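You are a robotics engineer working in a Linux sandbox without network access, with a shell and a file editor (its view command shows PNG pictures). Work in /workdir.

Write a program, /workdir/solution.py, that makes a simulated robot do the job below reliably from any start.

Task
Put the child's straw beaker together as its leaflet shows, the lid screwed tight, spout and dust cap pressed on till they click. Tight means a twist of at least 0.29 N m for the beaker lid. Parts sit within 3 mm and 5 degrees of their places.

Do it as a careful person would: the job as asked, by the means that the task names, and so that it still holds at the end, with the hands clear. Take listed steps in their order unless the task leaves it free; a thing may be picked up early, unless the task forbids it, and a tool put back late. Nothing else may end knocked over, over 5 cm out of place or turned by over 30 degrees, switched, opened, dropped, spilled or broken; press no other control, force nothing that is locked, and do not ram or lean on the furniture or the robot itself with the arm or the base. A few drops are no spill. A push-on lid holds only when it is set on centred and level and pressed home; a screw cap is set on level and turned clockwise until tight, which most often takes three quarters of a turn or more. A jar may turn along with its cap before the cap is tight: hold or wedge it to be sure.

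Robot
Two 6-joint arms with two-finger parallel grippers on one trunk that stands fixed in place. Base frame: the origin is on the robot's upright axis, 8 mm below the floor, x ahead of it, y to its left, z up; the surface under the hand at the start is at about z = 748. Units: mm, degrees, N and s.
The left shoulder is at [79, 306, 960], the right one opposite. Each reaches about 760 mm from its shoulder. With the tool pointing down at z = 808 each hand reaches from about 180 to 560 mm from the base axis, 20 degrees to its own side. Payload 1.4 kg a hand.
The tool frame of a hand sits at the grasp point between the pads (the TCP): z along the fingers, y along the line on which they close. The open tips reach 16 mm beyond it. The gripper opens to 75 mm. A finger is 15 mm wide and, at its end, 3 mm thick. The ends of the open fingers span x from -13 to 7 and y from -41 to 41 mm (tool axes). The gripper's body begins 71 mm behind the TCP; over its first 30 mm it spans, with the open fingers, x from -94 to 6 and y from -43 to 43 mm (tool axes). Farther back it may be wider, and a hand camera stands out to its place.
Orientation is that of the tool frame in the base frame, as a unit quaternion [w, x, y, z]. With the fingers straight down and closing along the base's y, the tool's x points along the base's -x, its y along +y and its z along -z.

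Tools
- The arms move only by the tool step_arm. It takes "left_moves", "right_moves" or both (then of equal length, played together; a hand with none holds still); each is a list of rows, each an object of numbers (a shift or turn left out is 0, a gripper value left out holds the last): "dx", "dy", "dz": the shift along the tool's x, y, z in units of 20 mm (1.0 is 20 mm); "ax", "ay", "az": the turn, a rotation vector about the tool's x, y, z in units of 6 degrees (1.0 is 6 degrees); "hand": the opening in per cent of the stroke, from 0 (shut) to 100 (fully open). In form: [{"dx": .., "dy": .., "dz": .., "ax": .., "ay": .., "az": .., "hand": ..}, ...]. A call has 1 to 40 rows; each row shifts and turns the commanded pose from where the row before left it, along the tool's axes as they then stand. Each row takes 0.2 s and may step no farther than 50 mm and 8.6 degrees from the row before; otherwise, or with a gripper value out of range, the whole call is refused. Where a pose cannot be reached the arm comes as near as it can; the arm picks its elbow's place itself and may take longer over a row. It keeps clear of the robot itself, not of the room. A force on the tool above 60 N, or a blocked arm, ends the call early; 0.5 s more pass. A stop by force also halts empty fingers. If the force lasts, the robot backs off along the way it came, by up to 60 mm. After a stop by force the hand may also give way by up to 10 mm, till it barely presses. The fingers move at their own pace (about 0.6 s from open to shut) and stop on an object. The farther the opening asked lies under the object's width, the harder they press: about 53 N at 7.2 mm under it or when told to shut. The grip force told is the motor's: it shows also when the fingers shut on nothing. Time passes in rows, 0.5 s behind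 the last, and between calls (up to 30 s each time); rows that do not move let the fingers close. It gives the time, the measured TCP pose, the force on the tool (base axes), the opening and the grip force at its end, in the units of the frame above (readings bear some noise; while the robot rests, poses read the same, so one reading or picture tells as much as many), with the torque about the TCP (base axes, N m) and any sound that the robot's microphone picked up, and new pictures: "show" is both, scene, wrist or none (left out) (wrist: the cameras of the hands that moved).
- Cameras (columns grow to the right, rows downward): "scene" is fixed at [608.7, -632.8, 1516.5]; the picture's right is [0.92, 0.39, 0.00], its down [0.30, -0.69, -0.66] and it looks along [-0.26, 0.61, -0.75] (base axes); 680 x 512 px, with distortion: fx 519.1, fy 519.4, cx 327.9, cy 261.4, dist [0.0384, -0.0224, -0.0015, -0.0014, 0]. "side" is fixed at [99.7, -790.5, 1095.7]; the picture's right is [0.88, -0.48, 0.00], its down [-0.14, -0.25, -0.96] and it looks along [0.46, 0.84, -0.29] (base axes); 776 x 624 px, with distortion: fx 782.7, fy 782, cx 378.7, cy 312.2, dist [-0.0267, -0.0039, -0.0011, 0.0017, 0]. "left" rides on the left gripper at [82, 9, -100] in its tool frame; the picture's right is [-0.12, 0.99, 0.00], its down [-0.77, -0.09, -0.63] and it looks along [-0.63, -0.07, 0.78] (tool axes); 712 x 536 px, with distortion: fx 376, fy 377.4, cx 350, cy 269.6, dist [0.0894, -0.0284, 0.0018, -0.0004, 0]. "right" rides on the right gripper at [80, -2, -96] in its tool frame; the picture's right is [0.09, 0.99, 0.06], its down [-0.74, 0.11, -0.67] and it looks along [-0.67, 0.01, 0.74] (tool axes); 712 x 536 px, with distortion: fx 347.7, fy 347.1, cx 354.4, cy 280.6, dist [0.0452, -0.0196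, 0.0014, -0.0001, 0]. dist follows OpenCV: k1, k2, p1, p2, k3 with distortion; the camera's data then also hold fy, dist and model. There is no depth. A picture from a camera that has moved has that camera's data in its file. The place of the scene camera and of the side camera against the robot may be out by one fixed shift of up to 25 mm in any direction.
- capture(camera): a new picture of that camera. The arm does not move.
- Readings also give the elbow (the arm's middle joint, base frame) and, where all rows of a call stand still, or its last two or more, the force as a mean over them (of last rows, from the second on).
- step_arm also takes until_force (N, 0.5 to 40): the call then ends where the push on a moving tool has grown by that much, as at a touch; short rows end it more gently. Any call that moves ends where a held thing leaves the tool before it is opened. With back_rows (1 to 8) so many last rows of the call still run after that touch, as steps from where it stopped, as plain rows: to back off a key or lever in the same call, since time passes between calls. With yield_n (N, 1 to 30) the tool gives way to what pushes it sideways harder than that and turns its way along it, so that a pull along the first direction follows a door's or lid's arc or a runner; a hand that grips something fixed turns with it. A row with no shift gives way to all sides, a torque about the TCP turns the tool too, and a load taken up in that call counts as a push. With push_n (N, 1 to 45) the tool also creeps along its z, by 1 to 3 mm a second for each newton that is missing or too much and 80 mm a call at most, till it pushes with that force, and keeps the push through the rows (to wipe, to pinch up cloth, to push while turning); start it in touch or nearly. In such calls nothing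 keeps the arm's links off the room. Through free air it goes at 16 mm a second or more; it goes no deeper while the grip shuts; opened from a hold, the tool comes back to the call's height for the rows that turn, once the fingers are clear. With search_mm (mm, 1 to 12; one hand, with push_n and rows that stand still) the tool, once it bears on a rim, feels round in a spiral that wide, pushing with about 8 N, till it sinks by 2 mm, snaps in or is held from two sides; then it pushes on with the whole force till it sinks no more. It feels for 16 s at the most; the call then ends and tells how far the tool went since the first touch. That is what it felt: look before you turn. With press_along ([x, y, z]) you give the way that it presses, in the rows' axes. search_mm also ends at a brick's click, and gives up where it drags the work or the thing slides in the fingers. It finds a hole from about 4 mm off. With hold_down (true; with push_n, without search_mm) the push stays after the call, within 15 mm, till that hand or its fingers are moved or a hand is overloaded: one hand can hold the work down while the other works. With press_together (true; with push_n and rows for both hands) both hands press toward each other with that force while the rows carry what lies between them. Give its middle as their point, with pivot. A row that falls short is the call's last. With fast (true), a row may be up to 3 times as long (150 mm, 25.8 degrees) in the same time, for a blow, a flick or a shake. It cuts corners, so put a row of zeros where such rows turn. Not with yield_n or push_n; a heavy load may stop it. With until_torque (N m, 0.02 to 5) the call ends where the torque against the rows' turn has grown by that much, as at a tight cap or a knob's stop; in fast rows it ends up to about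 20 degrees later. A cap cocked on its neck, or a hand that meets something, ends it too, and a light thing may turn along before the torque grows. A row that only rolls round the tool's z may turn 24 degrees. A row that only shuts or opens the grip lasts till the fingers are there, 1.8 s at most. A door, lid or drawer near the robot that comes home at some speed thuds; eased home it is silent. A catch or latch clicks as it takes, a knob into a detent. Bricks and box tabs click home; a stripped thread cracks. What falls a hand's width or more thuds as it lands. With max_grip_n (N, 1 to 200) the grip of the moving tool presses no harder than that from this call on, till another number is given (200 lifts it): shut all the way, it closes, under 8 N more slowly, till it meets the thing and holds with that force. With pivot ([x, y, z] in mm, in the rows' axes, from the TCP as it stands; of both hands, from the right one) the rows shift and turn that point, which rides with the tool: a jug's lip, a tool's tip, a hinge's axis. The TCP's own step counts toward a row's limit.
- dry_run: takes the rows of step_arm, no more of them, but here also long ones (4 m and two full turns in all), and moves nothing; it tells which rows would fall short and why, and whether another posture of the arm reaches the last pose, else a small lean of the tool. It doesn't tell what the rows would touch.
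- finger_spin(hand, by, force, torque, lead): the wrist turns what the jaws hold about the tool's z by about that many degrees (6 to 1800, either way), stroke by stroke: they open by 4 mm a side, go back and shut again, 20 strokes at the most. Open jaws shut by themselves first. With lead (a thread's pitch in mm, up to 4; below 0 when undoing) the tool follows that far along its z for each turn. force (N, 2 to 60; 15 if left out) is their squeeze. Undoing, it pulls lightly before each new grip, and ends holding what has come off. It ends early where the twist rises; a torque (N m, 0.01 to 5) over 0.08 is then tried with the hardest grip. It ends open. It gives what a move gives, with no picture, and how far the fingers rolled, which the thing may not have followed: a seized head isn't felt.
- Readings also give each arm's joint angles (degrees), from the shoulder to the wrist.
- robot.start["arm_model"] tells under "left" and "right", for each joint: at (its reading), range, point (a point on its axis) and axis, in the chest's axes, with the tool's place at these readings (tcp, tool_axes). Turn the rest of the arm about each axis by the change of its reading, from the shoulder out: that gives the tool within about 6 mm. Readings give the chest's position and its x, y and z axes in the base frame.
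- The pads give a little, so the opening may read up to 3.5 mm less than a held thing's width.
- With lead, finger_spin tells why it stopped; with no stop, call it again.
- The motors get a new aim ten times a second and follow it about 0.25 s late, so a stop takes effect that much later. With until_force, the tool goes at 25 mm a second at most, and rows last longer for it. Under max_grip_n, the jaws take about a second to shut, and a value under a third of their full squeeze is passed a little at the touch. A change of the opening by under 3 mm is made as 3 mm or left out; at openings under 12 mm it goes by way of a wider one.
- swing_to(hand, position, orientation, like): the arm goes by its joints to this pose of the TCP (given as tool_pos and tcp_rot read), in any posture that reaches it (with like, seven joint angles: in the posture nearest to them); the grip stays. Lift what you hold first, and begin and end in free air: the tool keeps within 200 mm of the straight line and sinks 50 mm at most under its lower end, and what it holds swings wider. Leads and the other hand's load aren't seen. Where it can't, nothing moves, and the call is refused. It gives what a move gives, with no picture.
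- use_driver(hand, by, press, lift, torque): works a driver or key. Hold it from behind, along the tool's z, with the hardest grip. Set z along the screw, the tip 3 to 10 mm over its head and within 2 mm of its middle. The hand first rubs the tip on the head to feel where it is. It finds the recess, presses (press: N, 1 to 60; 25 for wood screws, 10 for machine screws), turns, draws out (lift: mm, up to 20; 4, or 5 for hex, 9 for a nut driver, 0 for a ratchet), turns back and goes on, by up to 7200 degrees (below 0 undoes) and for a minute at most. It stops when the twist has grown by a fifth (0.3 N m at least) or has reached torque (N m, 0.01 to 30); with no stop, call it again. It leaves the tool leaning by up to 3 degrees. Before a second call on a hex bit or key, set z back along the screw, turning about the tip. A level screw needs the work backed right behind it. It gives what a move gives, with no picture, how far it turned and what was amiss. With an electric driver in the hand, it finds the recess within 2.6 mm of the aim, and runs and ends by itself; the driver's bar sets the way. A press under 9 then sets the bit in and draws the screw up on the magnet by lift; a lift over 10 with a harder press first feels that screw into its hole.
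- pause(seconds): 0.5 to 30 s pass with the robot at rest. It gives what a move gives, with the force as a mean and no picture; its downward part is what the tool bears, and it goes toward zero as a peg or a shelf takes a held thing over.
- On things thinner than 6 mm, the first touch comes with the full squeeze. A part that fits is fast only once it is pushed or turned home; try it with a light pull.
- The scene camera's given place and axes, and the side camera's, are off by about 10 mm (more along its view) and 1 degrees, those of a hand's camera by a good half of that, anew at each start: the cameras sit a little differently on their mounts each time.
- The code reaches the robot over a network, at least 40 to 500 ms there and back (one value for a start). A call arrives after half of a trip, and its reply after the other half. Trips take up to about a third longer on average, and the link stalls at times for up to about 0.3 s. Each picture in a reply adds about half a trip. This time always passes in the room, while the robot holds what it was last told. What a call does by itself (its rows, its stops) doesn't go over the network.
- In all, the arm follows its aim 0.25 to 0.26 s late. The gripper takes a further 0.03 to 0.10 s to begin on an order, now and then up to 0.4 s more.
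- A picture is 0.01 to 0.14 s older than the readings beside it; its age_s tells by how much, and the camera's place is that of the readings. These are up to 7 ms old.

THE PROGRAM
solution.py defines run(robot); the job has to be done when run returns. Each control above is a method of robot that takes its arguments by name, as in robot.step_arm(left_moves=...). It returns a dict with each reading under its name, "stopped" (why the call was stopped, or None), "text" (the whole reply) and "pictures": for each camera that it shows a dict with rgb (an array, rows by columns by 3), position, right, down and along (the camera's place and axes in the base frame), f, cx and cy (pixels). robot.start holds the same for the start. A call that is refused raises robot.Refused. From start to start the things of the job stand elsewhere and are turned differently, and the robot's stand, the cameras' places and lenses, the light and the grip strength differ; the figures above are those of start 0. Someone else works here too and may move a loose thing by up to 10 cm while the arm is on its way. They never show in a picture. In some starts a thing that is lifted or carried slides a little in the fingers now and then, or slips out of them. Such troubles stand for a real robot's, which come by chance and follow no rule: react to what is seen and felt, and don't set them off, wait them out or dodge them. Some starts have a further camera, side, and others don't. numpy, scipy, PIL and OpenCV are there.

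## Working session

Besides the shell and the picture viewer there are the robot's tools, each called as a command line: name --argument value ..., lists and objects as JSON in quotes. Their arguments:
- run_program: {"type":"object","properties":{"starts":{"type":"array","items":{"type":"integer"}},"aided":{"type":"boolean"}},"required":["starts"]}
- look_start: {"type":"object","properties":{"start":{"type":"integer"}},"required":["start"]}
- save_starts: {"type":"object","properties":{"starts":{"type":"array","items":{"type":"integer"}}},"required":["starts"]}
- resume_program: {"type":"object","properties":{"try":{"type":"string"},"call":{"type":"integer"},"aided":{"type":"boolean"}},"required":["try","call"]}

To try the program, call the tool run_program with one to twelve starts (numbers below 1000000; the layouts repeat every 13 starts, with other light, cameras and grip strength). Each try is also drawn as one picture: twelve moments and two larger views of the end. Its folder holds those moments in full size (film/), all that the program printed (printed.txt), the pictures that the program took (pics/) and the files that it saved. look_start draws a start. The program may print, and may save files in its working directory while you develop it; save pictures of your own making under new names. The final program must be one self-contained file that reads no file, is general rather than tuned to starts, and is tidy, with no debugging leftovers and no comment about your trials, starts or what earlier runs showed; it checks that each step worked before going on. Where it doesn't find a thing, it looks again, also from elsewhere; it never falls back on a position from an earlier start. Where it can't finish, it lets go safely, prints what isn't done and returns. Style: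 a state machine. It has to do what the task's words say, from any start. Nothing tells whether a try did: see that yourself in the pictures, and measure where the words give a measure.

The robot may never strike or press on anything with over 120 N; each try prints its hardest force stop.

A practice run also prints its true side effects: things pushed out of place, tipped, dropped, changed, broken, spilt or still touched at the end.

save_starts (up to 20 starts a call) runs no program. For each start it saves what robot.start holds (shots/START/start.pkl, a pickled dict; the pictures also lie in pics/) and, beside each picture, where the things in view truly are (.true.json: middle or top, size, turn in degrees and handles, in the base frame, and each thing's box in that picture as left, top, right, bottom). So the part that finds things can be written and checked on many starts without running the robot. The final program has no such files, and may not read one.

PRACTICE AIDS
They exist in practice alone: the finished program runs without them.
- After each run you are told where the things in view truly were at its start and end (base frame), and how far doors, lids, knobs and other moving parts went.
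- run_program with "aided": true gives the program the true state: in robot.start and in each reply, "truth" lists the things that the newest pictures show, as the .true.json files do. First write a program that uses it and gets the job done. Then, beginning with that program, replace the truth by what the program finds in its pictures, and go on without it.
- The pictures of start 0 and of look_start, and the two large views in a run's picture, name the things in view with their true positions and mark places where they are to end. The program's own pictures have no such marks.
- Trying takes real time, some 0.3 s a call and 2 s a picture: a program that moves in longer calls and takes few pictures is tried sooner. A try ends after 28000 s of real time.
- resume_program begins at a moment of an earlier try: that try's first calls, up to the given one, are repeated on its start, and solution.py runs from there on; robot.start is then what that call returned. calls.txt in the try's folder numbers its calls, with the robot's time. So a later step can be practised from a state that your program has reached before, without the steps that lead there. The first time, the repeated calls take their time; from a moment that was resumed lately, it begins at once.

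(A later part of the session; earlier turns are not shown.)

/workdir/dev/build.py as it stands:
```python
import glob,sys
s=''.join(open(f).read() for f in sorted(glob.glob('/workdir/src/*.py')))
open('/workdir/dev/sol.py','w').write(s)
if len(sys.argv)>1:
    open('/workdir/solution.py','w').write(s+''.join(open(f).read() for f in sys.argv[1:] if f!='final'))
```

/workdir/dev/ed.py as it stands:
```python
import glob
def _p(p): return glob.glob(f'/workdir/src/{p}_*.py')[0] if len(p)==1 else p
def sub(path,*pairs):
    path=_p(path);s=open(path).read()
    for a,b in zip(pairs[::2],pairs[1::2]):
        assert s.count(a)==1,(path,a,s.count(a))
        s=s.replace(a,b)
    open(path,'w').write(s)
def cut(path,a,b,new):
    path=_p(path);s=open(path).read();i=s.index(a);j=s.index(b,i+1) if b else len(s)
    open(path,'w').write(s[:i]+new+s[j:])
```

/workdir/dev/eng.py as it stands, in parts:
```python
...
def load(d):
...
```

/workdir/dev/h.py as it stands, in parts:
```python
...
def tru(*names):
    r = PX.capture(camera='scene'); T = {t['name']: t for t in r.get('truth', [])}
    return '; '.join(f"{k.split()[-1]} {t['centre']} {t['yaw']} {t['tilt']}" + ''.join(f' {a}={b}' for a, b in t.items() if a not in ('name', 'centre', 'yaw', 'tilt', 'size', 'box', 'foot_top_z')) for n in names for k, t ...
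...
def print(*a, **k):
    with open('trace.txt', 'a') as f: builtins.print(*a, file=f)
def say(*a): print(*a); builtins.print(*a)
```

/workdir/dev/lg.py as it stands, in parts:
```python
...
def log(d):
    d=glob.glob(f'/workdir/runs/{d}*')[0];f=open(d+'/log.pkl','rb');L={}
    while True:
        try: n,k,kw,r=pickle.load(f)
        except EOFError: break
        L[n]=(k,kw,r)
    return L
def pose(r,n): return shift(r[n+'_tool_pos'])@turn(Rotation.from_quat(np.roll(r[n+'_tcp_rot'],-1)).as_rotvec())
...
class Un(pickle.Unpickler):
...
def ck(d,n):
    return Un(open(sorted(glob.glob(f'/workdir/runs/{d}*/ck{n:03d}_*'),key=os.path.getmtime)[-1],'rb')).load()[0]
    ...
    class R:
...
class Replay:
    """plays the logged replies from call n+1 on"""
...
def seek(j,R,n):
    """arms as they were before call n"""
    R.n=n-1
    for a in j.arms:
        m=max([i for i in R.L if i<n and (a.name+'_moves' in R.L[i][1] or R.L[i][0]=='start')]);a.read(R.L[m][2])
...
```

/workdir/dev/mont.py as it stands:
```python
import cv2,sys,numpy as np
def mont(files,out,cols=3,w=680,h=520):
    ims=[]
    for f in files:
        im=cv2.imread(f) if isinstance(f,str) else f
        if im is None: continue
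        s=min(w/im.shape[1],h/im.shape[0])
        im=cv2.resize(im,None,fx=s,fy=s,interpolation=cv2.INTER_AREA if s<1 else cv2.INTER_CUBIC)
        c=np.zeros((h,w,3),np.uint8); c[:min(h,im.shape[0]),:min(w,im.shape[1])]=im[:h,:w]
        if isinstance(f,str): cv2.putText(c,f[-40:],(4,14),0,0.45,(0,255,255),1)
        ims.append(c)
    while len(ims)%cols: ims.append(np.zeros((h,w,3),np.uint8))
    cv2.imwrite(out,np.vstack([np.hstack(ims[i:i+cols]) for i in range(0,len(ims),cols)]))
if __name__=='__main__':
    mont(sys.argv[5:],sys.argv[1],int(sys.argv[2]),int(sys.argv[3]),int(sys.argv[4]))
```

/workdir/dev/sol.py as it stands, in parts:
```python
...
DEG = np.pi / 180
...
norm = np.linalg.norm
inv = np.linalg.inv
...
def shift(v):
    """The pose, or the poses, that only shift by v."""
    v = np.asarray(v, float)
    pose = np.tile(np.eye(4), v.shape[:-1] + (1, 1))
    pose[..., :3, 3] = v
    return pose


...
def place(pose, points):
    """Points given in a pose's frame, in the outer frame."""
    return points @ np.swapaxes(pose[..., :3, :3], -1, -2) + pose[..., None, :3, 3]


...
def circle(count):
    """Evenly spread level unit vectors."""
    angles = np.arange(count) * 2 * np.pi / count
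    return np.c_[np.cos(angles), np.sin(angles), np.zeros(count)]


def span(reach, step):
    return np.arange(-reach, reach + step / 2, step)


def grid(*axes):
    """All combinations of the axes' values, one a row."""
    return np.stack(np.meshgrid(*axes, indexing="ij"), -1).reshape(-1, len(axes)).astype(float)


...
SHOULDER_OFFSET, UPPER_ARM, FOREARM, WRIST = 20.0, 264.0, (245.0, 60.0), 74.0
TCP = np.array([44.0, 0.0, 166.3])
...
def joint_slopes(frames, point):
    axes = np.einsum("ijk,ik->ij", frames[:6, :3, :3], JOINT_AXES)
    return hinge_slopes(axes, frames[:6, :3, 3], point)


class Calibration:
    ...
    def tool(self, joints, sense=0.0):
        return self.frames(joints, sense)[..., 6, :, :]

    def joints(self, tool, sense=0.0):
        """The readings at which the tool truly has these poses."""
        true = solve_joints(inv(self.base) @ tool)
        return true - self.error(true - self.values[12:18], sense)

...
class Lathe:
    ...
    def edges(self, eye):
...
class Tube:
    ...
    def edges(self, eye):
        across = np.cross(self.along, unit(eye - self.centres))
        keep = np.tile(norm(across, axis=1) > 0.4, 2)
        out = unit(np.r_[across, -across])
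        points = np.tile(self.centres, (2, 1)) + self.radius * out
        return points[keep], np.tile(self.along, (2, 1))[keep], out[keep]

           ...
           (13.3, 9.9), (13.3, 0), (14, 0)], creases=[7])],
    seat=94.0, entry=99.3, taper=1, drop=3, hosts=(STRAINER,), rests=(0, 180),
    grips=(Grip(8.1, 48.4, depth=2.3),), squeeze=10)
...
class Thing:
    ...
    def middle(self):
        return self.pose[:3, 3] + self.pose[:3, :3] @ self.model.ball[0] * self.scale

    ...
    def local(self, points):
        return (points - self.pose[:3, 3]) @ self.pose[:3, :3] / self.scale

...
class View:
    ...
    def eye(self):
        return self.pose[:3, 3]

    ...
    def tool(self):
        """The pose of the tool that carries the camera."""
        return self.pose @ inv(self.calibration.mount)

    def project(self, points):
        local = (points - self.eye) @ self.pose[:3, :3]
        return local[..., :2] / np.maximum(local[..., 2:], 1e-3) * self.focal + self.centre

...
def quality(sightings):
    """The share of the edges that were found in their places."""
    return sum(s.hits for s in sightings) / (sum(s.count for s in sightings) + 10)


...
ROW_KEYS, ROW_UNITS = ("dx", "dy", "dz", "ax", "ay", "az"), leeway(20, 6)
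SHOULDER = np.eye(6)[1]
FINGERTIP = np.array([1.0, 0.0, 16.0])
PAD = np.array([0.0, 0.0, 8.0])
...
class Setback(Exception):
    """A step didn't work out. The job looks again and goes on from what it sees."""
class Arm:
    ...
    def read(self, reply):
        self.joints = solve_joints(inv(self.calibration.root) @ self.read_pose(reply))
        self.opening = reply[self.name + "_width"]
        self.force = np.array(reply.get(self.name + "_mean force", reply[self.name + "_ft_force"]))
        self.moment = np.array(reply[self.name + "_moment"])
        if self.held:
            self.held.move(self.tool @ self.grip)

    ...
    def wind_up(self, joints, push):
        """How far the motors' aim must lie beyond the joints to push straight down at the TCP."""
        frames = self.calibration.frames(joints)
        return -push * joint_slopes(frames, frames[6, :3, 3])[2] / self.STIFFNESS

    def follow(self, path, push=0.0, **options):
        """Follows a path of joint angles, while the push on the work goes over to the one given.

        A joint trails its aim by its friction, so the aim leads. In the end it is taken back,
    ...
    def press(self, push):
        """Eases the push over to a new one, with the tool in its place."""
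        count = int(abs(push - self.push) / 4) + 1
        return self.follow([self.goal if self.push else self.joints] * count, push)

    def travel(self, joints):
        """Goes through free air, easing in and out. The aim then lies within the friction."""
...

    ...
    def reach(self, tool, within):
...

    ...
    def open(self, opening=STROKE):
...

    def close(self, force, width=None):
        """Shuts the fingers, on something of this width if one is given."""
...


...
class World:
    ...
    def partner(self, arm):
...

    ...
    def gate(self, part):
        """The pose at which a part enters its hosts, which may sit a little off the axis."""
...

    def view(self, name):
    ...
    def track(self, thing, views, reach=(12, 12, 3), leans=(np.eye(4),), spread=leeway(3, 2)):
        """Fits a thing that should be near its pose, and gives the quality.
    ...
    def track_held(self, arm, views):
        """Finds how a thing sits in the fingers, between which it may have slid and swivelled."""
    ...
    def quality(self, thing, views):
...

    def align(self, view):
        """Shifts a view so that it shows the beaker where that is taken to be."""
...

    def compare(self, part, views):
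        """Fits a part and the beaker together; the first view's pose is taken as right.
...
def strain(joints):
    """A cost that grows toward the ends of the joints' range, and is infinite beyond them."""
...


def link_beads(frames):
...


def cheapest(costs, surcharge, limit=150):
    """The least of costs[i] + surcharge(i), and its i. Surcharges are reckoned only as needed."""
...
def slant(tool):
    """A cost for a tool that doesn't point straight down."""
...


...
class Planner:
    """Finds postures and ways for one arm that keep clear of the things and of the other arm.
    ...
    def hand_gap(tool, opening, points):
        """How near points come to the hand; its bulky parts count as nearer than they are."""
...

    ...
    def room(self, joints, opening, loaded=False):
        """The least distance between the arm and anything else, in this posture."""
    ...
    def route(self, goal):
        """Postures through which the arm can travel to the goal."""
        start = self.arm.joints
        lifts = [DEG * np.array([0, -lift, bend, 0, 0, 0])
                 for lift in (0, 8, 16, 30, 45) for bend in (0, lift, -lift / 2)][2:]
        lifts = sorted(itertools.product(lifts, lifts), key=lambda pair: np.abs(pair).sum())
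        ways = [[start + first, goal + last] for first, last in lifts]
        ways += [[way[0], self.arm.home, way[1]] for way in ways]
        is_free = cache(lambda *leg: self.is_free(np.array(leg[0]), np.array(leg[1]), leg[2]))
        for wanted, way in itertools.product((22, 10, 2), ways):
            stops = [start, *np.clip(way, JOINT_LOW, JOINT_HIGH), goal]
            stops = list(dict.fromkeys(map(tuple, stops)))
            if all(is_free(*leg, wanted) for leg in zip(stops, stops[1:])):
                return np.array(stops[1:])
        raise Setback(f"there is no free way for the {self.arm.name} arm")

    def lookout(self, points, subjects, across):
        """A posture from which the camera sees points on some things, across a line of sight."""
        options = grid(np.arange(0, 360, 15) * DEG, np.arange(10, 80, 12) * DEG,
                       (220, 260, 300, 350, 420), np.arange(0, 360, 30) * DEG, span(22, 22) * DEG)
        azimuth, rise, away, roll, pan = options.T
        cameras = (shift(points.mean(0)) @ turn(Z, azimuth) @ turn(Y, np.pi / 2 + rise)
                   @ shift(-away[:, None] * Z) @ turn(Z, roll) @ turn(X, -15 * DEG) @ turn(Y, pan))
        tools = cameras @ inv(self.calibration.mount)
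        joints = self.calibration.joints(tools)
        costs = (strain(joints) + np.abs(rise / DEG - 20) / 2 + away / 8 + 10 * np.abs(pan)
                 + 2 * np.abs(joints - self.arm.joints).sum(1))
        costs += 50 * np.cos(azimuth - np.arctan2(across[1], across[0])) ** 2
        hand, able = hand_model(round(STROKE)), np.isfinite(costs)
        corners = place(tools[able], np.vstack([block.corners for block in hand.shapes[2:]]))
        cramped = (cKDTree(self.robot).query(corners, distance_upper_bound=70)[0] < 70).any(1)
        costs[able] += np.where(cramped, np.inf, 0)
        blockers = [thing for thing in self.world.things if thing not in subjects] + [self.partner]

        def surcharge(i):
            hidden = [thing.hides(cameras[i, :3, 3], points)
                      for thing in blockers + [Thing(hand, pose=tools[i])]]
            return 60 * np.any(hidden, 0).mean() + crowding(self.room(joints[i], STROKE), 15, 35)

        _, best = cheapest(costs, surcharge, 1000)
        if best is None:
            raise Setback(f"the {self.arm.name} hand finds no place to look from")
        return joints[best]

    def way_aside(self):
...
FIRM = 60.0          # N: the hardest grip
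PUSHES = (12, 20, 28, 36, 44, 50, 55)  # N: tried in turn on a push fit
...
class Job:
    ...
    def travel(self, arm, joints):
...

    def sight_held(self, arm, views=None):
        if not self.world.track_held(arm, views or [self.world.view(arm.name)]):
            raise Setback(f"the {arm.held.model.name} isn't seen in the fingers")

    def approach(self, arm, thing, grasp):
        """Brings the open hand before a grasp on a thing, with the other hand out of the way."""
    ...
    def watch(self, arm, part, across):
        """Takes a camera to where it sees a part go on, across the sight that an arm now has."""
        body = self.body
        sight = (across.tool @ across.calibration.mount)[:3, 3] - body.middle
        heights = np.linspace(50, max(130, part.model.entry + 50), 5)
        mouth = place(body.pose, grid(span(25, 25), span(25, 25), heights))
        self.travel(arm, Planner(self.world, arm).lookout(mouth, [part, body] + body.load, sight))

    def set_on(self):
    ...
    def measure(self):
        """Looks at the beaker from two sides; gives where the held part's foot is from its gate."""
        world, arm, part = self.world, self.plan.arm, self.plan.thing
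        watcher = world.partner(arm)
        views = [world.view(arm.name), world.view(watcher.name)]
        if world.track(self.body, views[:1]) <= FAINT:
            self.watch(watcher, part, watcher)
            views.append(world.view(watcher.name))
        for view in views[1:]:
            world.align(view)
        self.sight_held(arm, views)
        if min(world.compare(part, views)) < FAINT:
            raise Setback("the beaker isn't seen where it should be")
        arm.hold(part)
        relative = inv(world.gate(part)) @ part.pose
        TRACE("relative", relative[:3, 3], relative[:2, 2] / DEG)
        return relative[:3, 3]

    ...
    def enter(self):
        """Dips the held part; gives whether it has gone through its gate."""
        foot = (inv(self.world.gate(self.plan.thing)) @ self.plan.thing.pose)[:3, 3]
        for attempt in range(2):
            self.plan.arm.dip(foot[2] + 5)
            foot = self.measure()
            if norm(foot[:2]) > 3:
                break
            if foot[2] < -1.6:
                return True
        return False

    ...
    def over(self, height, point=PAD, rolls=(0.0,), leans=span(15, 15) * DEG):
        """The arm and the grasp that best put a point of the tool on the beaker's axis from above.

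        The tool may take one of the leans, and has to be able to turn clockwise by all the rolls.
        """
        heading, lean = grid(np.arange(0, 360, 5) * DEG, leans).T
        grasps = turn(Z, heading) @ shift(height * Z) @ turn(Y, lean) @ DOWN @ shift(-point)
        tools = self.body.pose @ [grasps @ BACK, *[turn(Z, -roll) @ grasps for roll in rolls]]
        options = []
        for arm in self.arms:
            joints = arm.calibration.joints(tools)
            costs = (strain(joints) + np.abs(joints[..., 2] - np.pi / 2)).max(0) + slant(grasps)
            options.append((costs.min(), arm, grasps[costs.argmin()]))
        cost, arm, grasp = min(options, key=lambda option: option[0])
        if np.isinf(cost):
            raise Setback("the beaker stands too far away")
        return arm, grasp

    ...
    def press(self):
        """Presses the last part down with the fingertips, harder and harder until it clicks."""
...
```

```bash
cd /workdir/dev && cat > x.py <<'E'
from lg import *
np.set_printoptions(precision=1,suppress=True,linewidth=170)
for d,n in (('030_start19',507),('030_start21',484),('030_start17',677)):
    j=ck(d,n);L=log(d);part=j.body.load[-1]
    print(d,j.body.pose[:3,3])
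    for i in range(n+1,n+17):
        k,kw,r=L[i]
        if k!='step_arm': continue
        a=[a for a in j.arms if a.name+'_moves' in kw][0];a.read(r);a.sense=np.zeros(6)
        T=a.tool
        print(i,a.name[0],len(kw[a.name+'_moves']),(T@shift(FINGERTIP))[:3,3]-part.pose[:3,3],T[:3,2]*57.3,a.joints/DEG,a.force,a.moment*10,a.opening)
E
python3 x.py
```

```text
030_start19 [364.1  -8.5 737. ]
508 l 22 [-68.5 420.5 147.2] [  5.7   2.7 -56.9] [22.   0.1 97.7 75.9 -0.3 20. ] [ 0.   0.1 -0.4] [-0.1  0.   0. ] 75.1
509 r 1 [-1.4 -1.2 64.7] [  3.7   3.4 -57.1] [44.2 38.3 64.9 71.3  0.  -0.4] [1.2 0.8 0.7] [-0.1 -0.3 -0.1] 74.8
510 r 7 [ -0.9   0.3 123.5] [  9.4   9.  -55.8] [44.2 29.9 64.7 71.7  0.1 -0.4] [ 0.4 -0.5  0.2] [0. 0. 0.] 74.8
511 r 24 [-5.9  2.8 93.6] [  9.7  -3.9 -56.3] [  55.    25.5   81.4   70.1  -10.1 -100.5] [1.5 1.2 0.7] [ 0.4 -0.1  0.2] 74.8
513 r 13 [-1.3  0.1 54. ] [  9.5  -3.9 -56.4] [  54.2   26.7   88.6   61.7   -9.9 -101.9] [-1.  -1.2 -0.5] [ 0.2 -0.1  0.2] 74.8
514 r 9 [ 0.6  0.2 55.5] [  9.7  -3.8 -56.3] [  54.1   26.8   88.3   61.8  -10.  -102.1] [-0.5 -2.2 -0.8] [0.4 0.4 0.1] 74.8
515 r 3 [ 1.   0.2 55.6] [  9.8  -3.7 -56.3] [  54.    26.7   88.4   61.6  -10.  -102.2] [ 0.3  0.5 -0.1] [-0.2  0.4 -0.2] 0.0
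516 r 8 [-6.8  0.6 47.1] [  7.1  -3.6 -56.7] [  54.    27.4   88.5   62.3   -7.7 -102.2] [ 0.  -0.2  8.7] [ 0.4  0.4 -0.3] 0.0
517 r 7 [-10.2  -0.1  44.8] [  6.3  -3.7 -56.8] [  54.1   27.5   88.8   62.6   -7.1 -102.3] [-0.4 -0.1 17.9] [ 0.5  0.6 -0.3] 0.0
518 r 7 [-13.2  -1.5  39.4] [  5.5  -4.4 -56.9] [  54.2   28.    89.    62.8   -6.8 -102.1] [ 0.4 -0.6 24.2] [0.5 0.1 0.6] 0.0
519 r 7 [-13.9  -2.3  37.1] [  5.2  -4.5 -56.9] [  54.2   28.2   89.3   62.7   -6.7 -102.2] [ 1.6  1.2 32. ] [ 0.7 -0.3 -0.1] 0.0
520 r 7 [-15.1  -2.   35.5] [  4.8  -4.4 -56.9] [  54.2   28.3   89.4   62.7   -6.3 -102.2] [ 1.3  0.6 40.4] [ 1.  -0.4  0. ] 0.0
521 r 6 [-15.9  -2.2  34.5] [  4.5  -4.6 -56.9] [  54.2   28.5   89.3   62.9   -6.2 -102.2] [ 1.2 -0.1 46.1] [ 1.4 -0.6  0.4] 0.0
522 r 6 [-16.2  -2.4  33.5] [  4.2  -4.5 -57. ] [  54.    28.6   89.3   62.9   -5.9 -102.3] [ 1.6  0.9 51.8] [ 1.4 -0.6  0.2] 0.0
523 r 18 [-2.1 -1.  51.3] [  8.9  -4.2 -56.5] [  54.1   27.1   88.6   62.    -9.5 -102.4] [ 0.1 -0.1 -0.1] [0.3 0.4 0.2] 0.0
030_start21 [379.3  30.1 750.9]
485 r 22 [ -93.5 -430.1  136.6] [  2.2   0.4 -57.3] [-21.8  -0.1  98.6  76.    0.2 -20. ] [-1.8 -0.3 -1.1] [ 0.4 -0.2  0.7] 75.0
486 l 1 [-2.8  2.8 65. ] [  7.1  -6.9 -56.4] [-39.3  33.4  71.2  66.   -1.5   4. ] [-0.4  0.2 -0.2] [-0.1  0.2  0.2] 75.0
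487 l 26 [ -2.4   9.  144.3] [  3.9 -13.3 -55.6] [-28.   19.5  78.2  73.1 -10.5 -99.1] [-2.7  1.1 -1.1] [ 0.1  0.3 -0.2] 75.0
488 l 8 [ 2.4  6.5 91.8] [ -2.3  -9.8 -56.4] [-28.1  27.6  77.6  73.  -10.4 -99.5] [ 0.3 -0.9 -0.1] [0.1 0.  0.3] 75.0
490 l 13 [-0.9  1.8 49.6] [ -2.8  -9.7 -56.4] [ -29.    28.7   85.7   64.1  -10.4 -101.7] [-0.9 -0.2 -0.4] [-0.1 -0.5  0.3] 75.0
491 l 9 [ 0.2  1.  51.4] [ -2.5  -9.7 -56.4] [ -29.1   28.6   85.4   64.2  -10.3 -101.8] [-1.5  0.3 -0.5] [ 0.  -0.1  0.4] 75.0
492 l 3 [ 0.1  0.9 51.4] [ -2.5  -9.7 -56.4] [ -29.1   28.6   85.4   64.2  -10.3 -101.8] [-1.3  0.8 -0.7] [-0.3  0.   0. ] 0.0
493 l 8 [ 1.1 10.4 43.3] [ -2.1  -6.8 -56.9] [ -29.1   29.    85.8   64.5   -7.5 -101.7] [ 1.2 -0.2 10.1] [ 0.4 -0.3 -0.1] 0.0
494 l 7 [ 0.5 12.  41.4] [ -2.3  -6.4 -56.9] [ -29.    29.2   85.9   64.7   -7.3 -101.6] [-0.1  0.5 18.8] [ 0.8 -0.8 -0.1] 0.0
495 l 7 [-2.1 13.8 36.2] [ -3.   -5.5 -57. ] [ -29.2   29.7   86.2   64.9   -6.8 -101.7] [-0.4 -0.5 25.3] [ 0.5 -1.   0.5] 0.0
496 l 7 [-2.2 15.  34.2] [ -3.2  -5.2 -57. ] [ -29.1   30.    86.1   65.1   -6.7 -101.7] [ 1.1 -1.  32.4] [ 0.1 -1.2  0. ] 0.0
497 l 7 [-2.4 15.9 32.5] [ -3.   -4.4 -57.1] [ -29.4   30.1   86.1   65.1   -5.8 -101.6] [ 0.3 -1.3 42.2] [ 0.3 -1.6  0.3] 0.0
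498 l 6 [-2.4 16.  31.7] [ -2.9  -4.2 -57.1] [ -29.5   30.1   86.2   65.    -5.6 -101.8] [ 0.3 -2.  46.1] [ 0.5 -1.6  0.1] 0.0
499 l 17 [-0.5  2.4 47.6] [ -2.8  -9.1 -56.5] [ -29.1   29.    85.5   64.2   -9.9 -101.8] [ 0.   0.2 -0.5] [ 0.2 -0.4  0.4] 0.0
500 l 1 [-0.4  2.4 47.6] [ -2.8  -9.3 -56.5] [ -29.1   28.9   85.6   64.1  -10.1 -101.8] [-0.8  0.3 -0.9] [0.6 0.  0. ] 3.9
030_start17 [ 438.3 -110.2  743.7]
678 l 8 [-206.8   83.8  226.3] [ 30.6 -25.7 -41.1] [-62.9 -13.6 104.7  46.7  15.7 -77.2] [ 1.   0.  -0.1] [ 0.4  0.2 -0.1] 74.5
679 l 28 [-144.1  522.4  148.9] [  6.7   1.8 -56.9] [22.   0.4 97.4 75.9 -0.2 20. ] [-0.2  0.2  0.5] [ 0.1  0.1 -0.2] 74.5
680 r 1 [ 1.4  0.1 64.6] [ -0.3  -0.4 -57.3] [21.4 31.8 76.1 70.2 -1.1 96. ] [1.1 0.7 0.6] [-0.3  0.  -0.1] 75.0
681 r 8 [ 0.2  1.1 93.6] [  0.5  -0.  -57.3] [ 21.7  29.6  73.   74.6  -1.  101.3] [-2.5 -2.  -0.7] [ 0.3 -0.4 -0.2] 75.0
683 r 13 [-1.   2.1 48.3] [  0.   -0.6 -57.3] [ 22.1  30.4  82.1  65.4  -1.4 103.6] [-1.8 -0.7  0.1] [ 0.1 -0.1  0.2] 75.0
684 r 9 [-0.9  1.9 49.8] [  0.3  -0.4 -57.3] [ 22.   30.   82.3  65.2  -1.3 103.4] [0.6 0.9 0.3] [ 0.2 -0.2  0.2] 75.0
685 r 3 [-1.4  1.9 50.2] [  0.2  -0.4 -57.3] [ 22.   30.1  82.1  65.5  -1.2 103.2] [-1.7 -0.7 -0.8] [ 0.  -0.3  0.2] 0.0
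686 r 8 [-3.2 -1.7 43.3] [ -0.7  -1.6 -57.3] [ 22.   30.9  82.3  65.8  -2.  103.4] [-0.5 -0.1  8.1] [0.6 0.1 0.2] 0.0
687 r 7 [-4.3 -2.  42. ] [ -1.1  -1.7 -57.3] [ 22.   31.1  82.3  66.   -2.  103.2] [-0.5  0.2 16.1] [ 0.6  0.3 -0.1] 0.0
688 r 7 [-5.9 -3.3 38.9] [ -1.6  -1.9 -57.2] [ 21.9  31.3  82.7  65.9  -2.  103.1] [ 0.8  0.3 24.5] [ 1.3  0.4 -0.1] 0.0
689 r 7 [-8.7 -3.1 33. ] [ -2.3  -2.3 -57.2] [ 22.1  31.8  83.2  65.7  -2.1 103.2] [-0.4  0.8 30.5] [ 1.2 -0.3 -0.1] 0.0
690 r 7 [-7.7 -3.7 31. ] [ -2.1  -2.6 -57.2] [ 22.2  32.   83.4  65.3  -2.4 103.4] [ 1.6  0.9 37.8] [2.7 0.3 0.3] 0.0
691 r 16 [-2.4  0.6 45.1] [ -0.4  -0.9 -57.3] [ 22.   30.7  82.3  65.5  -1.5 103.2] [-0.3 -0.1 -1.1] [-0.1 -0.4  0.1] 0.0
692 r 1 [-2.5  1.  45.2] [ -0.4  -0.9 -57.3] [ 22.1  30.7  82.3  65.5  -1.5 103.3] [ 0.6  0.5 -0.4] [-0.3  0.2 -0.2] 4.0
693 r 1 [-2.4  0.8 45.1] [ -0.4  -0.9 -57.3] [ 22.   30.7  82.3  65.5  -1.5 103.3] [ 0.3  0.5 -0.6] [0.  0.3 0.5] 6.0
```

```bash
cd /workdir && for d in runs/028_start12 runs/029_start1{1,3,4,5,6}; do echo "-- $d"; grep -E " push |width.*None" $d/trace.txt | sed -E 's/ +/ /g' | cut -c1-110 | awk '/width/{if(l)print l; print $0; l=""} /push/{l=$0} END{print l}'; done; ls runs/030_start19/film
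```

```text
-- runs/028_start12
 494 width 8.4 None
 495 push 12 [ 0.7 0.7 10.7] [-1.2 0. 42.4] 8.4
 534 width 0.0 None
 537 push 28 [ 0.4 -0.2 25. ] [-5. 4.4 55.8] 0.0
-- runs/029_start11
 372 width 9.0 None
 374 push 20 [-0. 0.5 17.5] [ 2. 0.8 41.2] 9.0
 417 width 0.0 None
 418 push 12 [1. 1. 9.5] [ 3.1 2.9 60.6] 0.0
-- runs/029_start13
 450 width 8.6 None
 451 push 12 [-1.4 -0.3 8.9] [ 2.7 -1. 39.7] 8.6
 498 width 0.0 None
 501 push 28 [ 0.2 -0.1 23.4] [ 1.6 -6.5 55.6] 0.0
-- runs/029_start14
 397 width 9.9 None
 402 push 44 [ 1. -0.3 40.2] [-6.5 3.6 35. ] 9.9
 458 width 0.0 None
 459 push 12 [ 0.6 -0.2 10. ] [-2.2 5.7 64.2] 0.0
-- runs/029_start15
 445 width 9.5 None
 450 push 44 [ 0.7 1. 36.9] [-5.7 -2.7 28.7] 9.5
 526 width 0.0 None
 528 push 20 [ 0.9 0.3 16.8] [-7.9 -4.4 60.1] 0.0
-- runs/029_start16
 416 width 8.8 None
 421 push 44 [ 1.4 0.5 39. ] [ 2.7 -8. 34.4] 8.8
 467 width 0.0 None
 470 push 28 [ 0.5 0.3 24.3] [ 3.2 -6.7 56.1] 0.0
00_0s.png
01_41s.png
02_77s.png
03_140s.png
04_203s.png
05_284s.png
06_464s.png
07_641s.png
08_853s.png
09_1006s.png
10_1178s.png
11_1364s.png
```

```bash
cd /workdir && cat > dev/e1.py <<'E'
j=JOB;body=j.body;part=body.load[-1]
button = body.local(part.pose[:3, 3])[2] + part.model.button
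arm, grasp = j.over(button * part.scale + 4, FINGERTIP, leans=span(30, 10) * DEG)
j.approach(arm, body, grasp)
arm.reach(body.pose @ grasp, (1, 2))
arm.close(FIRM)
w=j.world.partner(arm)
j.watch(w,part,arm)
def shot(tag):
    v=j.world.view(w.name);u=v.project(part.middle[None])[0].astype(int)
    cv2.imwrite(f'p_{tag}.jpg',cv2.resize(v.rgb[max(u[1]-90,0):u[1]+190,max(u[0]-70,0):u[0]+70,::-1],None,fx=2,fy=2,interpolation=cv2.INTER_CUBIC))
shot('00')
arm.clicked=False
for push in PUSHES:
    arm.press(push);shot(str(push))
    say(push,arm.force,(arm.tool@shift(FINGERTIP))[:3,3]-part.pose[:3,3],tru('cap','body'))
    if arm.clicked: break
arm.press(0)
E
echo '{"from":"/workdir/runs/030_start19/ck507_PRESS.pk","exp":"/workdir/dev/e1.py"}' > dev/cfg.json; python3 dev/build.py dev/h.py; ls runs/030_start19/ck507*
```

```text
runs/030_start19/ck507_CHOOSE.pk
runs/030_start19/ck507_PRESS.pk
```

resume_program --try "030_start19" --call 507 --aided true

```text
start 19: the program crashed; ended at 1233 s after 33 calls; force stops 0; side effects: straw cup hood is still touched; picture: runs/031_start19/film.png
truly, at the start (base frame, mm): straw beaker body middle [497.0, -83.0, 784.0], turned -50.0 degrees; handle ring middle [390.0, 235.0, 768.0], turned -15.0 degrees; fruit strainer middle [423.0, 300.0, 769.0], turned 25.0 degrees; sealing ring middle [412.0, 143.0, 756.0], turned 128.0 degrees; straw middle [491.0, -385.0, 801.0], turned 165.0 degrees; beaker lid middle [466.0, -285.0, 759.0], turned -108.0 degrees; spout middle [531.0, -350.0, 755.0], turned 165.0 degrees; dust cap middle [352.0, -369.0, 768.0], turned 134.0 degrees; straw board middle [450.0, -334.0, 759.0], turned -95.0 degrees; drying board middle [486.0, 184.0, 769.0], turned -106.0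 degrees
truly, at the end (base frame, mm): straw beaker body middle [364.0, -12.0, 784.0], turned -166.0 degrees; handle ring middle [363.0, -12.0, 790.0], turned -76.0 degrees; fruit strainer middle [364.0, -12.0, 809.0], turned -89.0 degrees; sealing ring middle [364.0, -12.0, 834.0], turned -80.0 degrees; straw middle [363.0, -12.0, 804.0], turned -99.0 degrees; beaker lid middle [364.0, -12.0, 835.0], turned 28.0 degrees; spout middle [364.0, -12.0, 863.0], turned -159.0 degrees; dust cap middle [364.0, -12.0, 867.0], turned -178.0 degrees; drying board middle [486.0, 184.0, 769.0], turned -106.0 degrees; straw board middle [450.0, -334.0, 759.0], turned -95.0 degrees; beaker leaflet middle [745.0, -171.0, 868.0], turned -102.0 degrees
12 [ 0.5  0.6 11.2] [-7.5  3.2 46.2] cap [360.0, -10.0, 868.0] -178.0 1; body [361.0, -10.0, 784.0] -166.0 0
20 [-0.2  0.  18. ] [-10.7   1.5  43.9] cap [359.0, -10.0, 868.0] -178.0 4; body [361.0, -10.0, 784.0] -166.0 0
28 [ 0.5  0.2 25.2] [-13.1   0.   38.7] cap [359.0, -10.0, 868.0] -178.0 4; body [360.0, -10.0, 784.0] -166.0 0
36 [ 0.6 -0.2 32.5] [-14.9   0.3  35.9] cap [358.0, -10.0, 868.0] -178.0 4; body [360.0, -10.0, 784.0] -166.0 0
44 [ 1.8  0.6 40.5] [-15.3  -0.1  34.5] cap [358.0, -10.0, 868.0] -178.0 4; body [360.0, -10.0, 784.0] -166.0 0
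50 [ 1.  -0.8 45.6] [-16.9   0.8  33.2] cap [358.0, -10.0, 867.0] -178.0 2; body [360.0, -10.0, 784.0] -166.0 1
Traceback (most recent call last):
  File "solution.py", line 2435, in run
    if CFG.get('exp'): return exec(open(CFG['exp']).read(), globals())
                              ~~~~^^^^^^^^^^^^^^^^^^^^^^^^^^^^^^^^^^^^
  File "<string>", line 15, in <module>
  File "solution.py", line 1080, in press
    return self.follow([self.goal if self.push else self.joints] * count, push)
           ~~~~~~~~~~~^^^^^^^^^^^^^^^^^^^^^^^^^^^^^^^^^^^^^^^^^^^^^^^^^^^^^^^^^
  File "solution.py", line 1075, in follow
    return self.send(aims + 3 * aims[-1:] + [aims[-1] - lead], **options)
           ~~~~~~~~~^^^^^^^^^^^^^^^^^^^^^^^^^^^^^^^^^^^^^^^^^^^^^^^^^^^^^
  File "solution.py", line 1055, in send
    return self.play([dict(zip(ROW_KEYS, step.tolist())) for step in steps], **options)
           ~~~~~~~~~^^^^^^^^^^^^^^^^^^^^^^^^^^^^^^^^^^^^^^^^^^^^^^^^^^^^^^^^^^^^^^^^^^^
  File "solution.py", line 1044, in play
    raise Setback(f"the {self.name} arm stopped: {reply['stopped'] or 'out of reach'}")
<run_path>.Setback: the right arm stopped: stopped in row 6 (right hand): the arm was blocked (hand on something outside); the commanded pose is now the measured one
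```

```bash
cd /workdir && python3 dev/mont.py /tmp/m.jpg 5 240 480 runs/031_start19/p_{00,12,20,36,50}.jpg
```

```text
(no output)
```

View /tmp/m.jpg

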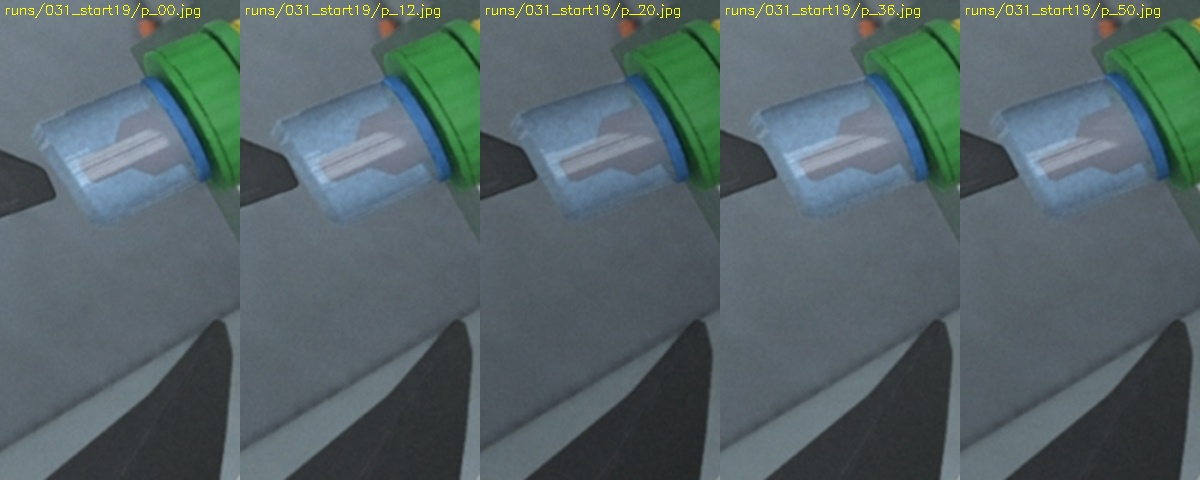

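```bash
cd /workdir/dev && cat > x.py <<'E'
from ed import *
sub('d','''        """How far the motors' aim must lie beyond the joints to push straight down at the TCP."""
        frames = self.calibration.frames(joints)
        return -push * joint_slopes(frames, frames[6, :3, 3])[2] / self.STIFFNESS
''','''        """How far the motors' aim must lie beyond the joints to push straight down at the TCP.

        The first newtons are lost in the big joints' friction and don't reach the wrist.
        """
        frames, pushes = self.calibration.frames(joints), np.maximum(push - 5 * WRIST, 0)
        return -pushes * joint_slopes(frames, frames[6, :3, 3])[2] / self.STIFFNESS
''')
sub('d','SHOULDER = np.eye(6)[1]\n','SHOULDER, WRIST = np.eye(6)[1], np.arange(6) > 2\n')
E
python3 x.py; cd ..; python3 dev/build.py dev/h.py
```

```text
(no output)
```

resume_program --try "030_start19" --call 507 --aided true

```text
start 19: the program crashed; ended at 1179 s after 0 calls; force stops 0; side effects: none; picture: runs/032_start19/film.png
truly, at the start (base frame, mm): straw beaker body middle [497.0, -83.0, 784.0], turned -50.0 degrees; handle ring middle [390.0, 235.0, 768.0], turned -15.0 degrees; fruit strainer middle [423.0, 300.0, 769.0], turned 25.0 degrees; sealing ring middle [412.0, 143.0, 756.0], turned 128.0 degrees; straw middle [491.0, -385.0, 801.0], turned 165.0 degrees; beaker lid middle [466.0, -285.0, 759.0], turned -108.0 degrees; spout middle [531.0, -350.0, 755.0], turned 165.0 degrees; dust cap middle [352.0, -369.0, 768.0], turned 134.0 degrees; straw board middle [450.0, -334.0, 759.0], turned -95.0 degrees; drying board middle [486.0, 184.0, 769.0], turned -106.0 degrees
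truly, at the end (base frame, mm): straw beaker body middle [361.0, -10.0, 784.0], turned -166.0 degrees; handle ring middle [360.0, -10.0, 790.0], turned -76.0 degrees; beaker lid middle [361.0, -10.0, 835.0], turned 28.0 degrees; spout middle [361.0, -10.0, 863.0], turned -159.0 degrees; dust cap middle [361.0, -11.0, 868.0], turned -178.0 degrees; drying board middle [486.0, 184.0, 769.0], turned -106.0 degrees; straw board middle [450.0, -334.0, 759.0], turned -95.0 degrees; beaker leaflet middle [745.0, -171.0, 868.0], turned -102.0 degrees
Traceback (most recent call last):
  File "solution.py", line 2438, in run
    if CFG.get('exp'): return exec(open(CFG['exp']).read(), globals())
                              ~~~~^^^^^^^^^^^^^^^^^^^^^^^^^^^^^^^^^^^^
  File "<string>", line 3, in <module>
  File "solution.py", line 2181, in over
    joints = arm.calibration.joints(tools)
  File "solution.py", line 298, in joints
    true = solve_joints(inv(self.base) @ tool)
  File "solution.py", line 218, in solve_joints
    out = np.hypot(wrist[..., 0], wrist[..., 1]) - SHOULDER_OFFSET + WRIST * np.sin(pitch)
                                                                     ~~~~~~^~~~~~~~~~~~~~~
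ValueError: operands could not be broadcast together with shapes (6,) (2,504)
```

```bash
cd /workdir/dev && cat > x.py <<'E'
from ed import *
sub('d','push - 5 * WRIST, 0','push - 5 * IN_WRIST, 0')
sub('d','SHOULDER, WRIST = ','SHOULDER, IN_WRIST = ')
E
python3 x.py; cd ..; python3 dev/build.py dev/h.py
```

```text
(no output)
```

resume_program --try "030_start19" --call 507 --aided true

```text
start 19: the program ran to its end; ended at 1234 s after 29 calls; force stops 0; side effects: straw cup hood is still touched; picture: runs/033_start19/film.png
truly, at the start (base frame, mm): straw beaker body middle [497.0, -83.0, 784.0], turned -50.0 degrees; handle ring middle [390.0, 235.0, 768.0], turned -15.0 degrees; fruit strainer middle [423.0, 300.0, 769.0], turned 25.0 degrees; sealing ring middle [412.0, 143.0, 756.0], turned 128.0 degrees; straw middle [491.0, -385.0, 801.0], turned 165.0 degrees; beaker lid middle [466.0, -285.0, 759.0], turned -108.0 degrees; spout middle [531.0, -350.0, 755.0], turned 165.0 degrees; dust cap middle [352.0, -369.0, 768.0], turned 134.0 degrees; straw board middle [450.0, -334.0, 759.0], turned -95.0 degrees; drying board middle [486.0, 184.0, 769.0], turned -106.0 degrees
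truly, at the end (base frame, mm): straw beaker body middle [361.0, -11.0, 784.0], turned -166.0 degrees; handle ring middle [361.0, -11.0, 790.0], turned -76.0 degrees; beaker lid middle [361.0, -11.0, 835.0], turned 28.0 degrees; spout middle [362.0, -11.0, 864.0], turned -159.0 degrees; dust cap middle [362.0, -11.0, 867.0], turned -178.0 degrees; drying board middle [486.0, 184.0, 769.0], turned -106.0 degrees; straw board middle [450.0, -334.0, 759.0], turned -95.0 degrees; beaker leaflet middle [745.0, -171.0, 868.0], turned -102.0 degrees
12 [-0.1  0.4  8.7] [-2.9 -0.9 46.4] cap [361.0, -11.0, 868.0] -178.0 0; body [361.0, -10.0, 784.0] -166.0 0
20 [-0.5  0.2 18.6] [-4.4 -0.9 44.7] cap [361.0, -11.0, 868.0] -178.0 1; body [361.0, -10.0, 784.0] -166.0 0
28 [-0.8  0.3 25.9] [-8.1 -3.  39. ] cap [360.0, -10.0, 867.0] -178.0 3; body [361.0, -10.0, 784.0] -166.0 0
36 [ 0.5 -0.2 31.4] [-8.9 -2.4 35.6] cap [360.0, -10.0, 867.0] -178.0 1; body [361.0, -10.0, 784.0] -166.0 0
```

```bash
cd /workdir/dev && ls ../runs/030_start22/ck3[5-9]* ../runs/030_start22/ck4*; cat > x.py <<'E'
from lg import *
np.set_printoptions(precision=1,suppress=True,linewidth=170)
d='030_start22'
n=int(sorted(glob.glob(f'/workdir/runs/{d}/ck38*SET_ON*'))[-1].split('/ck')[1][:3])
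j=Un(open(glob.glob(f'/workdir/runs/{d}/ck{n}_SET_ON*')[0],'rb')).load()[0];R=Replay(j,d,n)
try: j.set_on()
except Setback as e: print(R.n,e)
arm=j.plan.arm;w=j.world.partner(arm);body=j.body;part=arm.held
print(body.pose[:3,3],arm.joints/DEG,arm.tool[:3,3],arm.tool[:3,2],w.joints/DEG)
sight = (arm.tool @ arm.calibration.mount)[:3, 3] - body.middle
heights = np.linspace(50, max(130, part.model.entry + 50), 5)
mouth = place(body.pose, grid(span(25, 25), span(25, 25), heights))
P=Planner(j.world,w);g=P.lookout(mouth, [part, body] + body.load, sight)
print(g/DEG,w.calibration.tool(g)[:3,3],P.room(g,75),P.room(w.joints,75))
E
python3 x.py
```

```text
../runs/030_start22/ck363_CHOOSE.pk
../runs/030_start22/ck363_PUT_DOWN.pk
../runs/030_start22/ck372_CHOOSE.pk
../runs/030_start22/ck372_PICK.pk
../runs/030_start22/ck386_SET_ON.pk
../runs/030_start22/ck389_RECOVER.pk
../runs/030_start22/ck394_SURVEY.pk
../runs/030_start22/ck423_CHOOSE.pk
../runs/030_start22/ck423_SET_ON.pk
../runs/030_start22/ck424_RECOVER.pk
../runs/030_start22/ck429_SURVEY.pk
../runs/030_start22/ck458_CHOOSE.pk
../runs/030_start22/ck458_SET_ON.pk
389 there is no free way for the left arm
[308.3 110.3 738. ] [ 58.8  43.5  37.1  76.8   5.8 -13. ] [ 308.9  110.9 1007.4] [ 0.1  0.3 -0.9] [22.6  0.1 97.3 75.8 -1.  20.7]
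[  -0.1   45.1   91.2   73.2  -37.5 -102.4] [402.4 160.7 849.8] 28.490258934327812 50.0
```

```bash
cd /workdir/dev && cat >> x.py <<'E'
def parts(q):
    fr=w.calibration.frames(q);T=fr[6]
    return np.round([P.hand_gap(T,75,P.things),P.hand_gap(T,75,P.robot)-45,P.tree.query(link_beads(fr))[0].min()-65,P.room(q,75)]).tolist(),T[:3,3].round()
for s in np.linspace(0,1,9): print(parts(w.joints+s*(g-w.joints)))
for l in (8,16,30): print(l,parts(g+DEG*np.array([0,-l,0,0,0,0])))
for l in (8,16,30): print(l,parts(g+DEG*np.array([l,-5,0,0,0,0])))
E
python3 x.py | tail -15
```

```text
([95.0, 50.0, 110.0, 50.0], array([ 296.,  407., 1012.]))
([95.0, 50.0, 109.0, 50.0], array([316., 374., 991.]))
([95.0, 37.0, 108.0, 37.0], array([334., 340., 973.]))
([82.0, -6.0, 105.0, -6.0], array([350., 306., 956.]))
([75.0, -10.0, 96.0, -10.0], array([366., 273., 938.]))
([66.0, -5.0, 84.0, -5.0], array([379., 241., 920.]))
([55.0, -10.0, 73.0, -10.0], array([390., 212., 900.]))
([51.0, 29.0, 60.0, 29.0], array([399., 185., 876.]))
([28.0, 44.0, 45.0, 28.0], array([402., 161., 850.]))
8 ([59.0, 13.0, 51.0, 13.0], array([414., 161., 896.]))
16 ([55.0, -4.0, 53.0, -4.0], array([420., 161., 944.]))
30 ([64.0, -42.0, 63.0, -42.0], array([ 413.,  161., 1028.]))
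8 ([36.0, 50.0, 81.0, 36.0], array([426., 211., 879.]))
16 ([32.0, 50.0, 83.0, 32.0], array([435., 263., 879.]))
30 ([20.0, 50.0, 83.0, 20.0], array([433., 355., 879.]))
```

```bash
cd /workdir/dev && cat > y.py <<'E'
from ed import *
sub('f','''                 for lift in (0, 8, 16, 30, 45) for bend in (0, lift, -lift / 2)][2:]
''','''                 for lift in (0, 8, 16, 30, 45) for bend in (0, lift, -lift / 2)][2:]
        lifts += [DEG * np.array([swing * self.arm.side, -lift, 0, 0, 0, 0])
                  for swing in (12, 25) for lift in (5, 15)]
''','''    def lookout(self, points, subjects, across):
        """A posture from which the camera sees points on some things, across a line of sight."""
''','''    def way_to_lookout(self, points, subjects, across):
        """A route to where the camera sees points on some things, across a line of sight."""
''','''        _, best = cheapest(costs, surcharge, 1000)
        if best is None:
            raise Setback(f"the {self.arm.name} hand finds no place to look from")
        return joints[best]
''','''        while (best := cheapest(costs, surcharge, 1000)[1]) is not None:
            with suppress(Setback):
                return self.route(joints[best])
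            costs[np.cos(azimuth - azimuth[best]) > 0.8] = np.inf
        raise Setback(f"the {self.arm.name} hand finds no place to look from")
''')
sub('g','''        self.travel(arm, Planner(self.world, arm).lookout(mouth, [part, body] + body.load, sight))
''','''        for stop in Planner(self.world, arm).way_to_lookout(mouth, [part, body] + body.load, sight):
            arm.travel(stop)
''','''        self.sight_held(arm, views)
''','''        if not world.track_held(arm, views):
            self.sight_held(arm)
''','''    def sight_held(self, arm, views=None):
        if not self.world.track_held(arm, views or [self.world.view(arm.name)]):
''','''    def sight_held(self, arm):
        if not self.world.track_held(arm, [self.world.view(arm.name)]):
''','if norm(foot[:2]) > 3:','if norm(foot[:2]) > 5:',
'''            costs = (strain(joints) + np.abs(joints[..., 2] - np.pi / 2)).max(0) + slant(grasps)
''','''            costs = (strain(joints) + np.abs(joints[..., 2] - np.pi / 2)).max(0)
            costs += 15 * slant(grasps)
''')
sub('b','seat=94.0, entry=99.3, taper=1, drop=3','seat=94.0, entry=100.3, drop=3')
E
python3 y.py; cd ..; python3 dev/build.py; cd dev; sed -i 's/g=P.lookout(\(.*\))$/G=P.way_to_lookout(\1);print(G\/DEG);g=G[-1]/' x.py; python3 x.py 2>&1| head -8; grep -n SETBACK ../runs/030_start20/trace.txt; ls ../runs/030_start20/ck4*SET_ON*
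```

```text
Traceback (most recent call last):
  File "/workdir/dev/x.py", line 6, in <module>
    try: j.set_on()
         ~~~~~~~~^^
  File "/workdir/dev/sol.py", line 2064, in set_on
    self.measure()
    ~~~~~~~~~~~~^^
  File "/workdir/dev/sol.py", line 2082, in measure
283:SETBACK 429 SET_ON (6): the dust cap isn't seen in the fingers
../runs/030_start20/ck424_SET_ON.pk
../runs/030_start20/ck464_SET_ON.pk
```

```bash
cd /workdir/dev && cat > x.py <<'E'
from lg import *
np.set_printoptions(precision=2,suppress=True,linewidth=170)
d='030_start20';n=424
j=Un(open(glob.glob(f'/workdir/runs/{d}/ck{n}_SET_ON*')[0],'rb')).load()[0];R=Replay(j,d,n)
print([(i,R.L[i][0],list(R.L[i][1])[0]) for i in range(425,431)])
arm=j.plan.arm;w=j.world.partner(arm);W=j.world;part=arm.held
seek(j,R,428)
views=[W.view(arm.name),W.view(w.name)]
print(W.track(j.body,views[:1]));W.align(views[1])
print([W.quality(part,[v]) for v in views],W.track_held(arm,views),[W.quality(part,[v]) for v in views])
print(W.track_held(arm,views[:1]),[W.quality(part,[v]) for v in views],W.compare(part,views),[W.quality(part,[v]) for v in views])
print((inv(W.gate(part))@part.pose)[:3,3])
o=[]
for v in views:
    im=v.rgb[...,::-1].copy()
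    for u in v.project(v.edges(part,W.things)[0]): cv2.circle(im,(int(u[0]),int(u[1])),1,(255,0,255),-1)
    o.append(im)
cv2.imwrite('/tmp/m.jpg',np.hstack(o))
E
python3 x.py
```

```text
[(425, 'step_arm', 'right_moves'), (426, 'step_arm', 'right_moves'), (427, 'step_arm', 'left_moves'), (428, 'capture', 'camera'), (429, 'capture', 'camera'), (430, 'step_arm', 'left_moves')]
0.6629723110235449
[np.float64(0.4651211470963467), np.float64(0.08452371986856903)] True [np.float64(0.3727867422263764), np.float64(0.415622909718034)]
True [np.float64(0.46645383815346436), np.float64(0.0733596096465562)] [np.float64(0.31380568793279606), np.float64(0.73262494429962)] [np.float64(0.46970607676492115), np.float64(0.0869912045497105)]
[-1.43  0.38 58.45]
```

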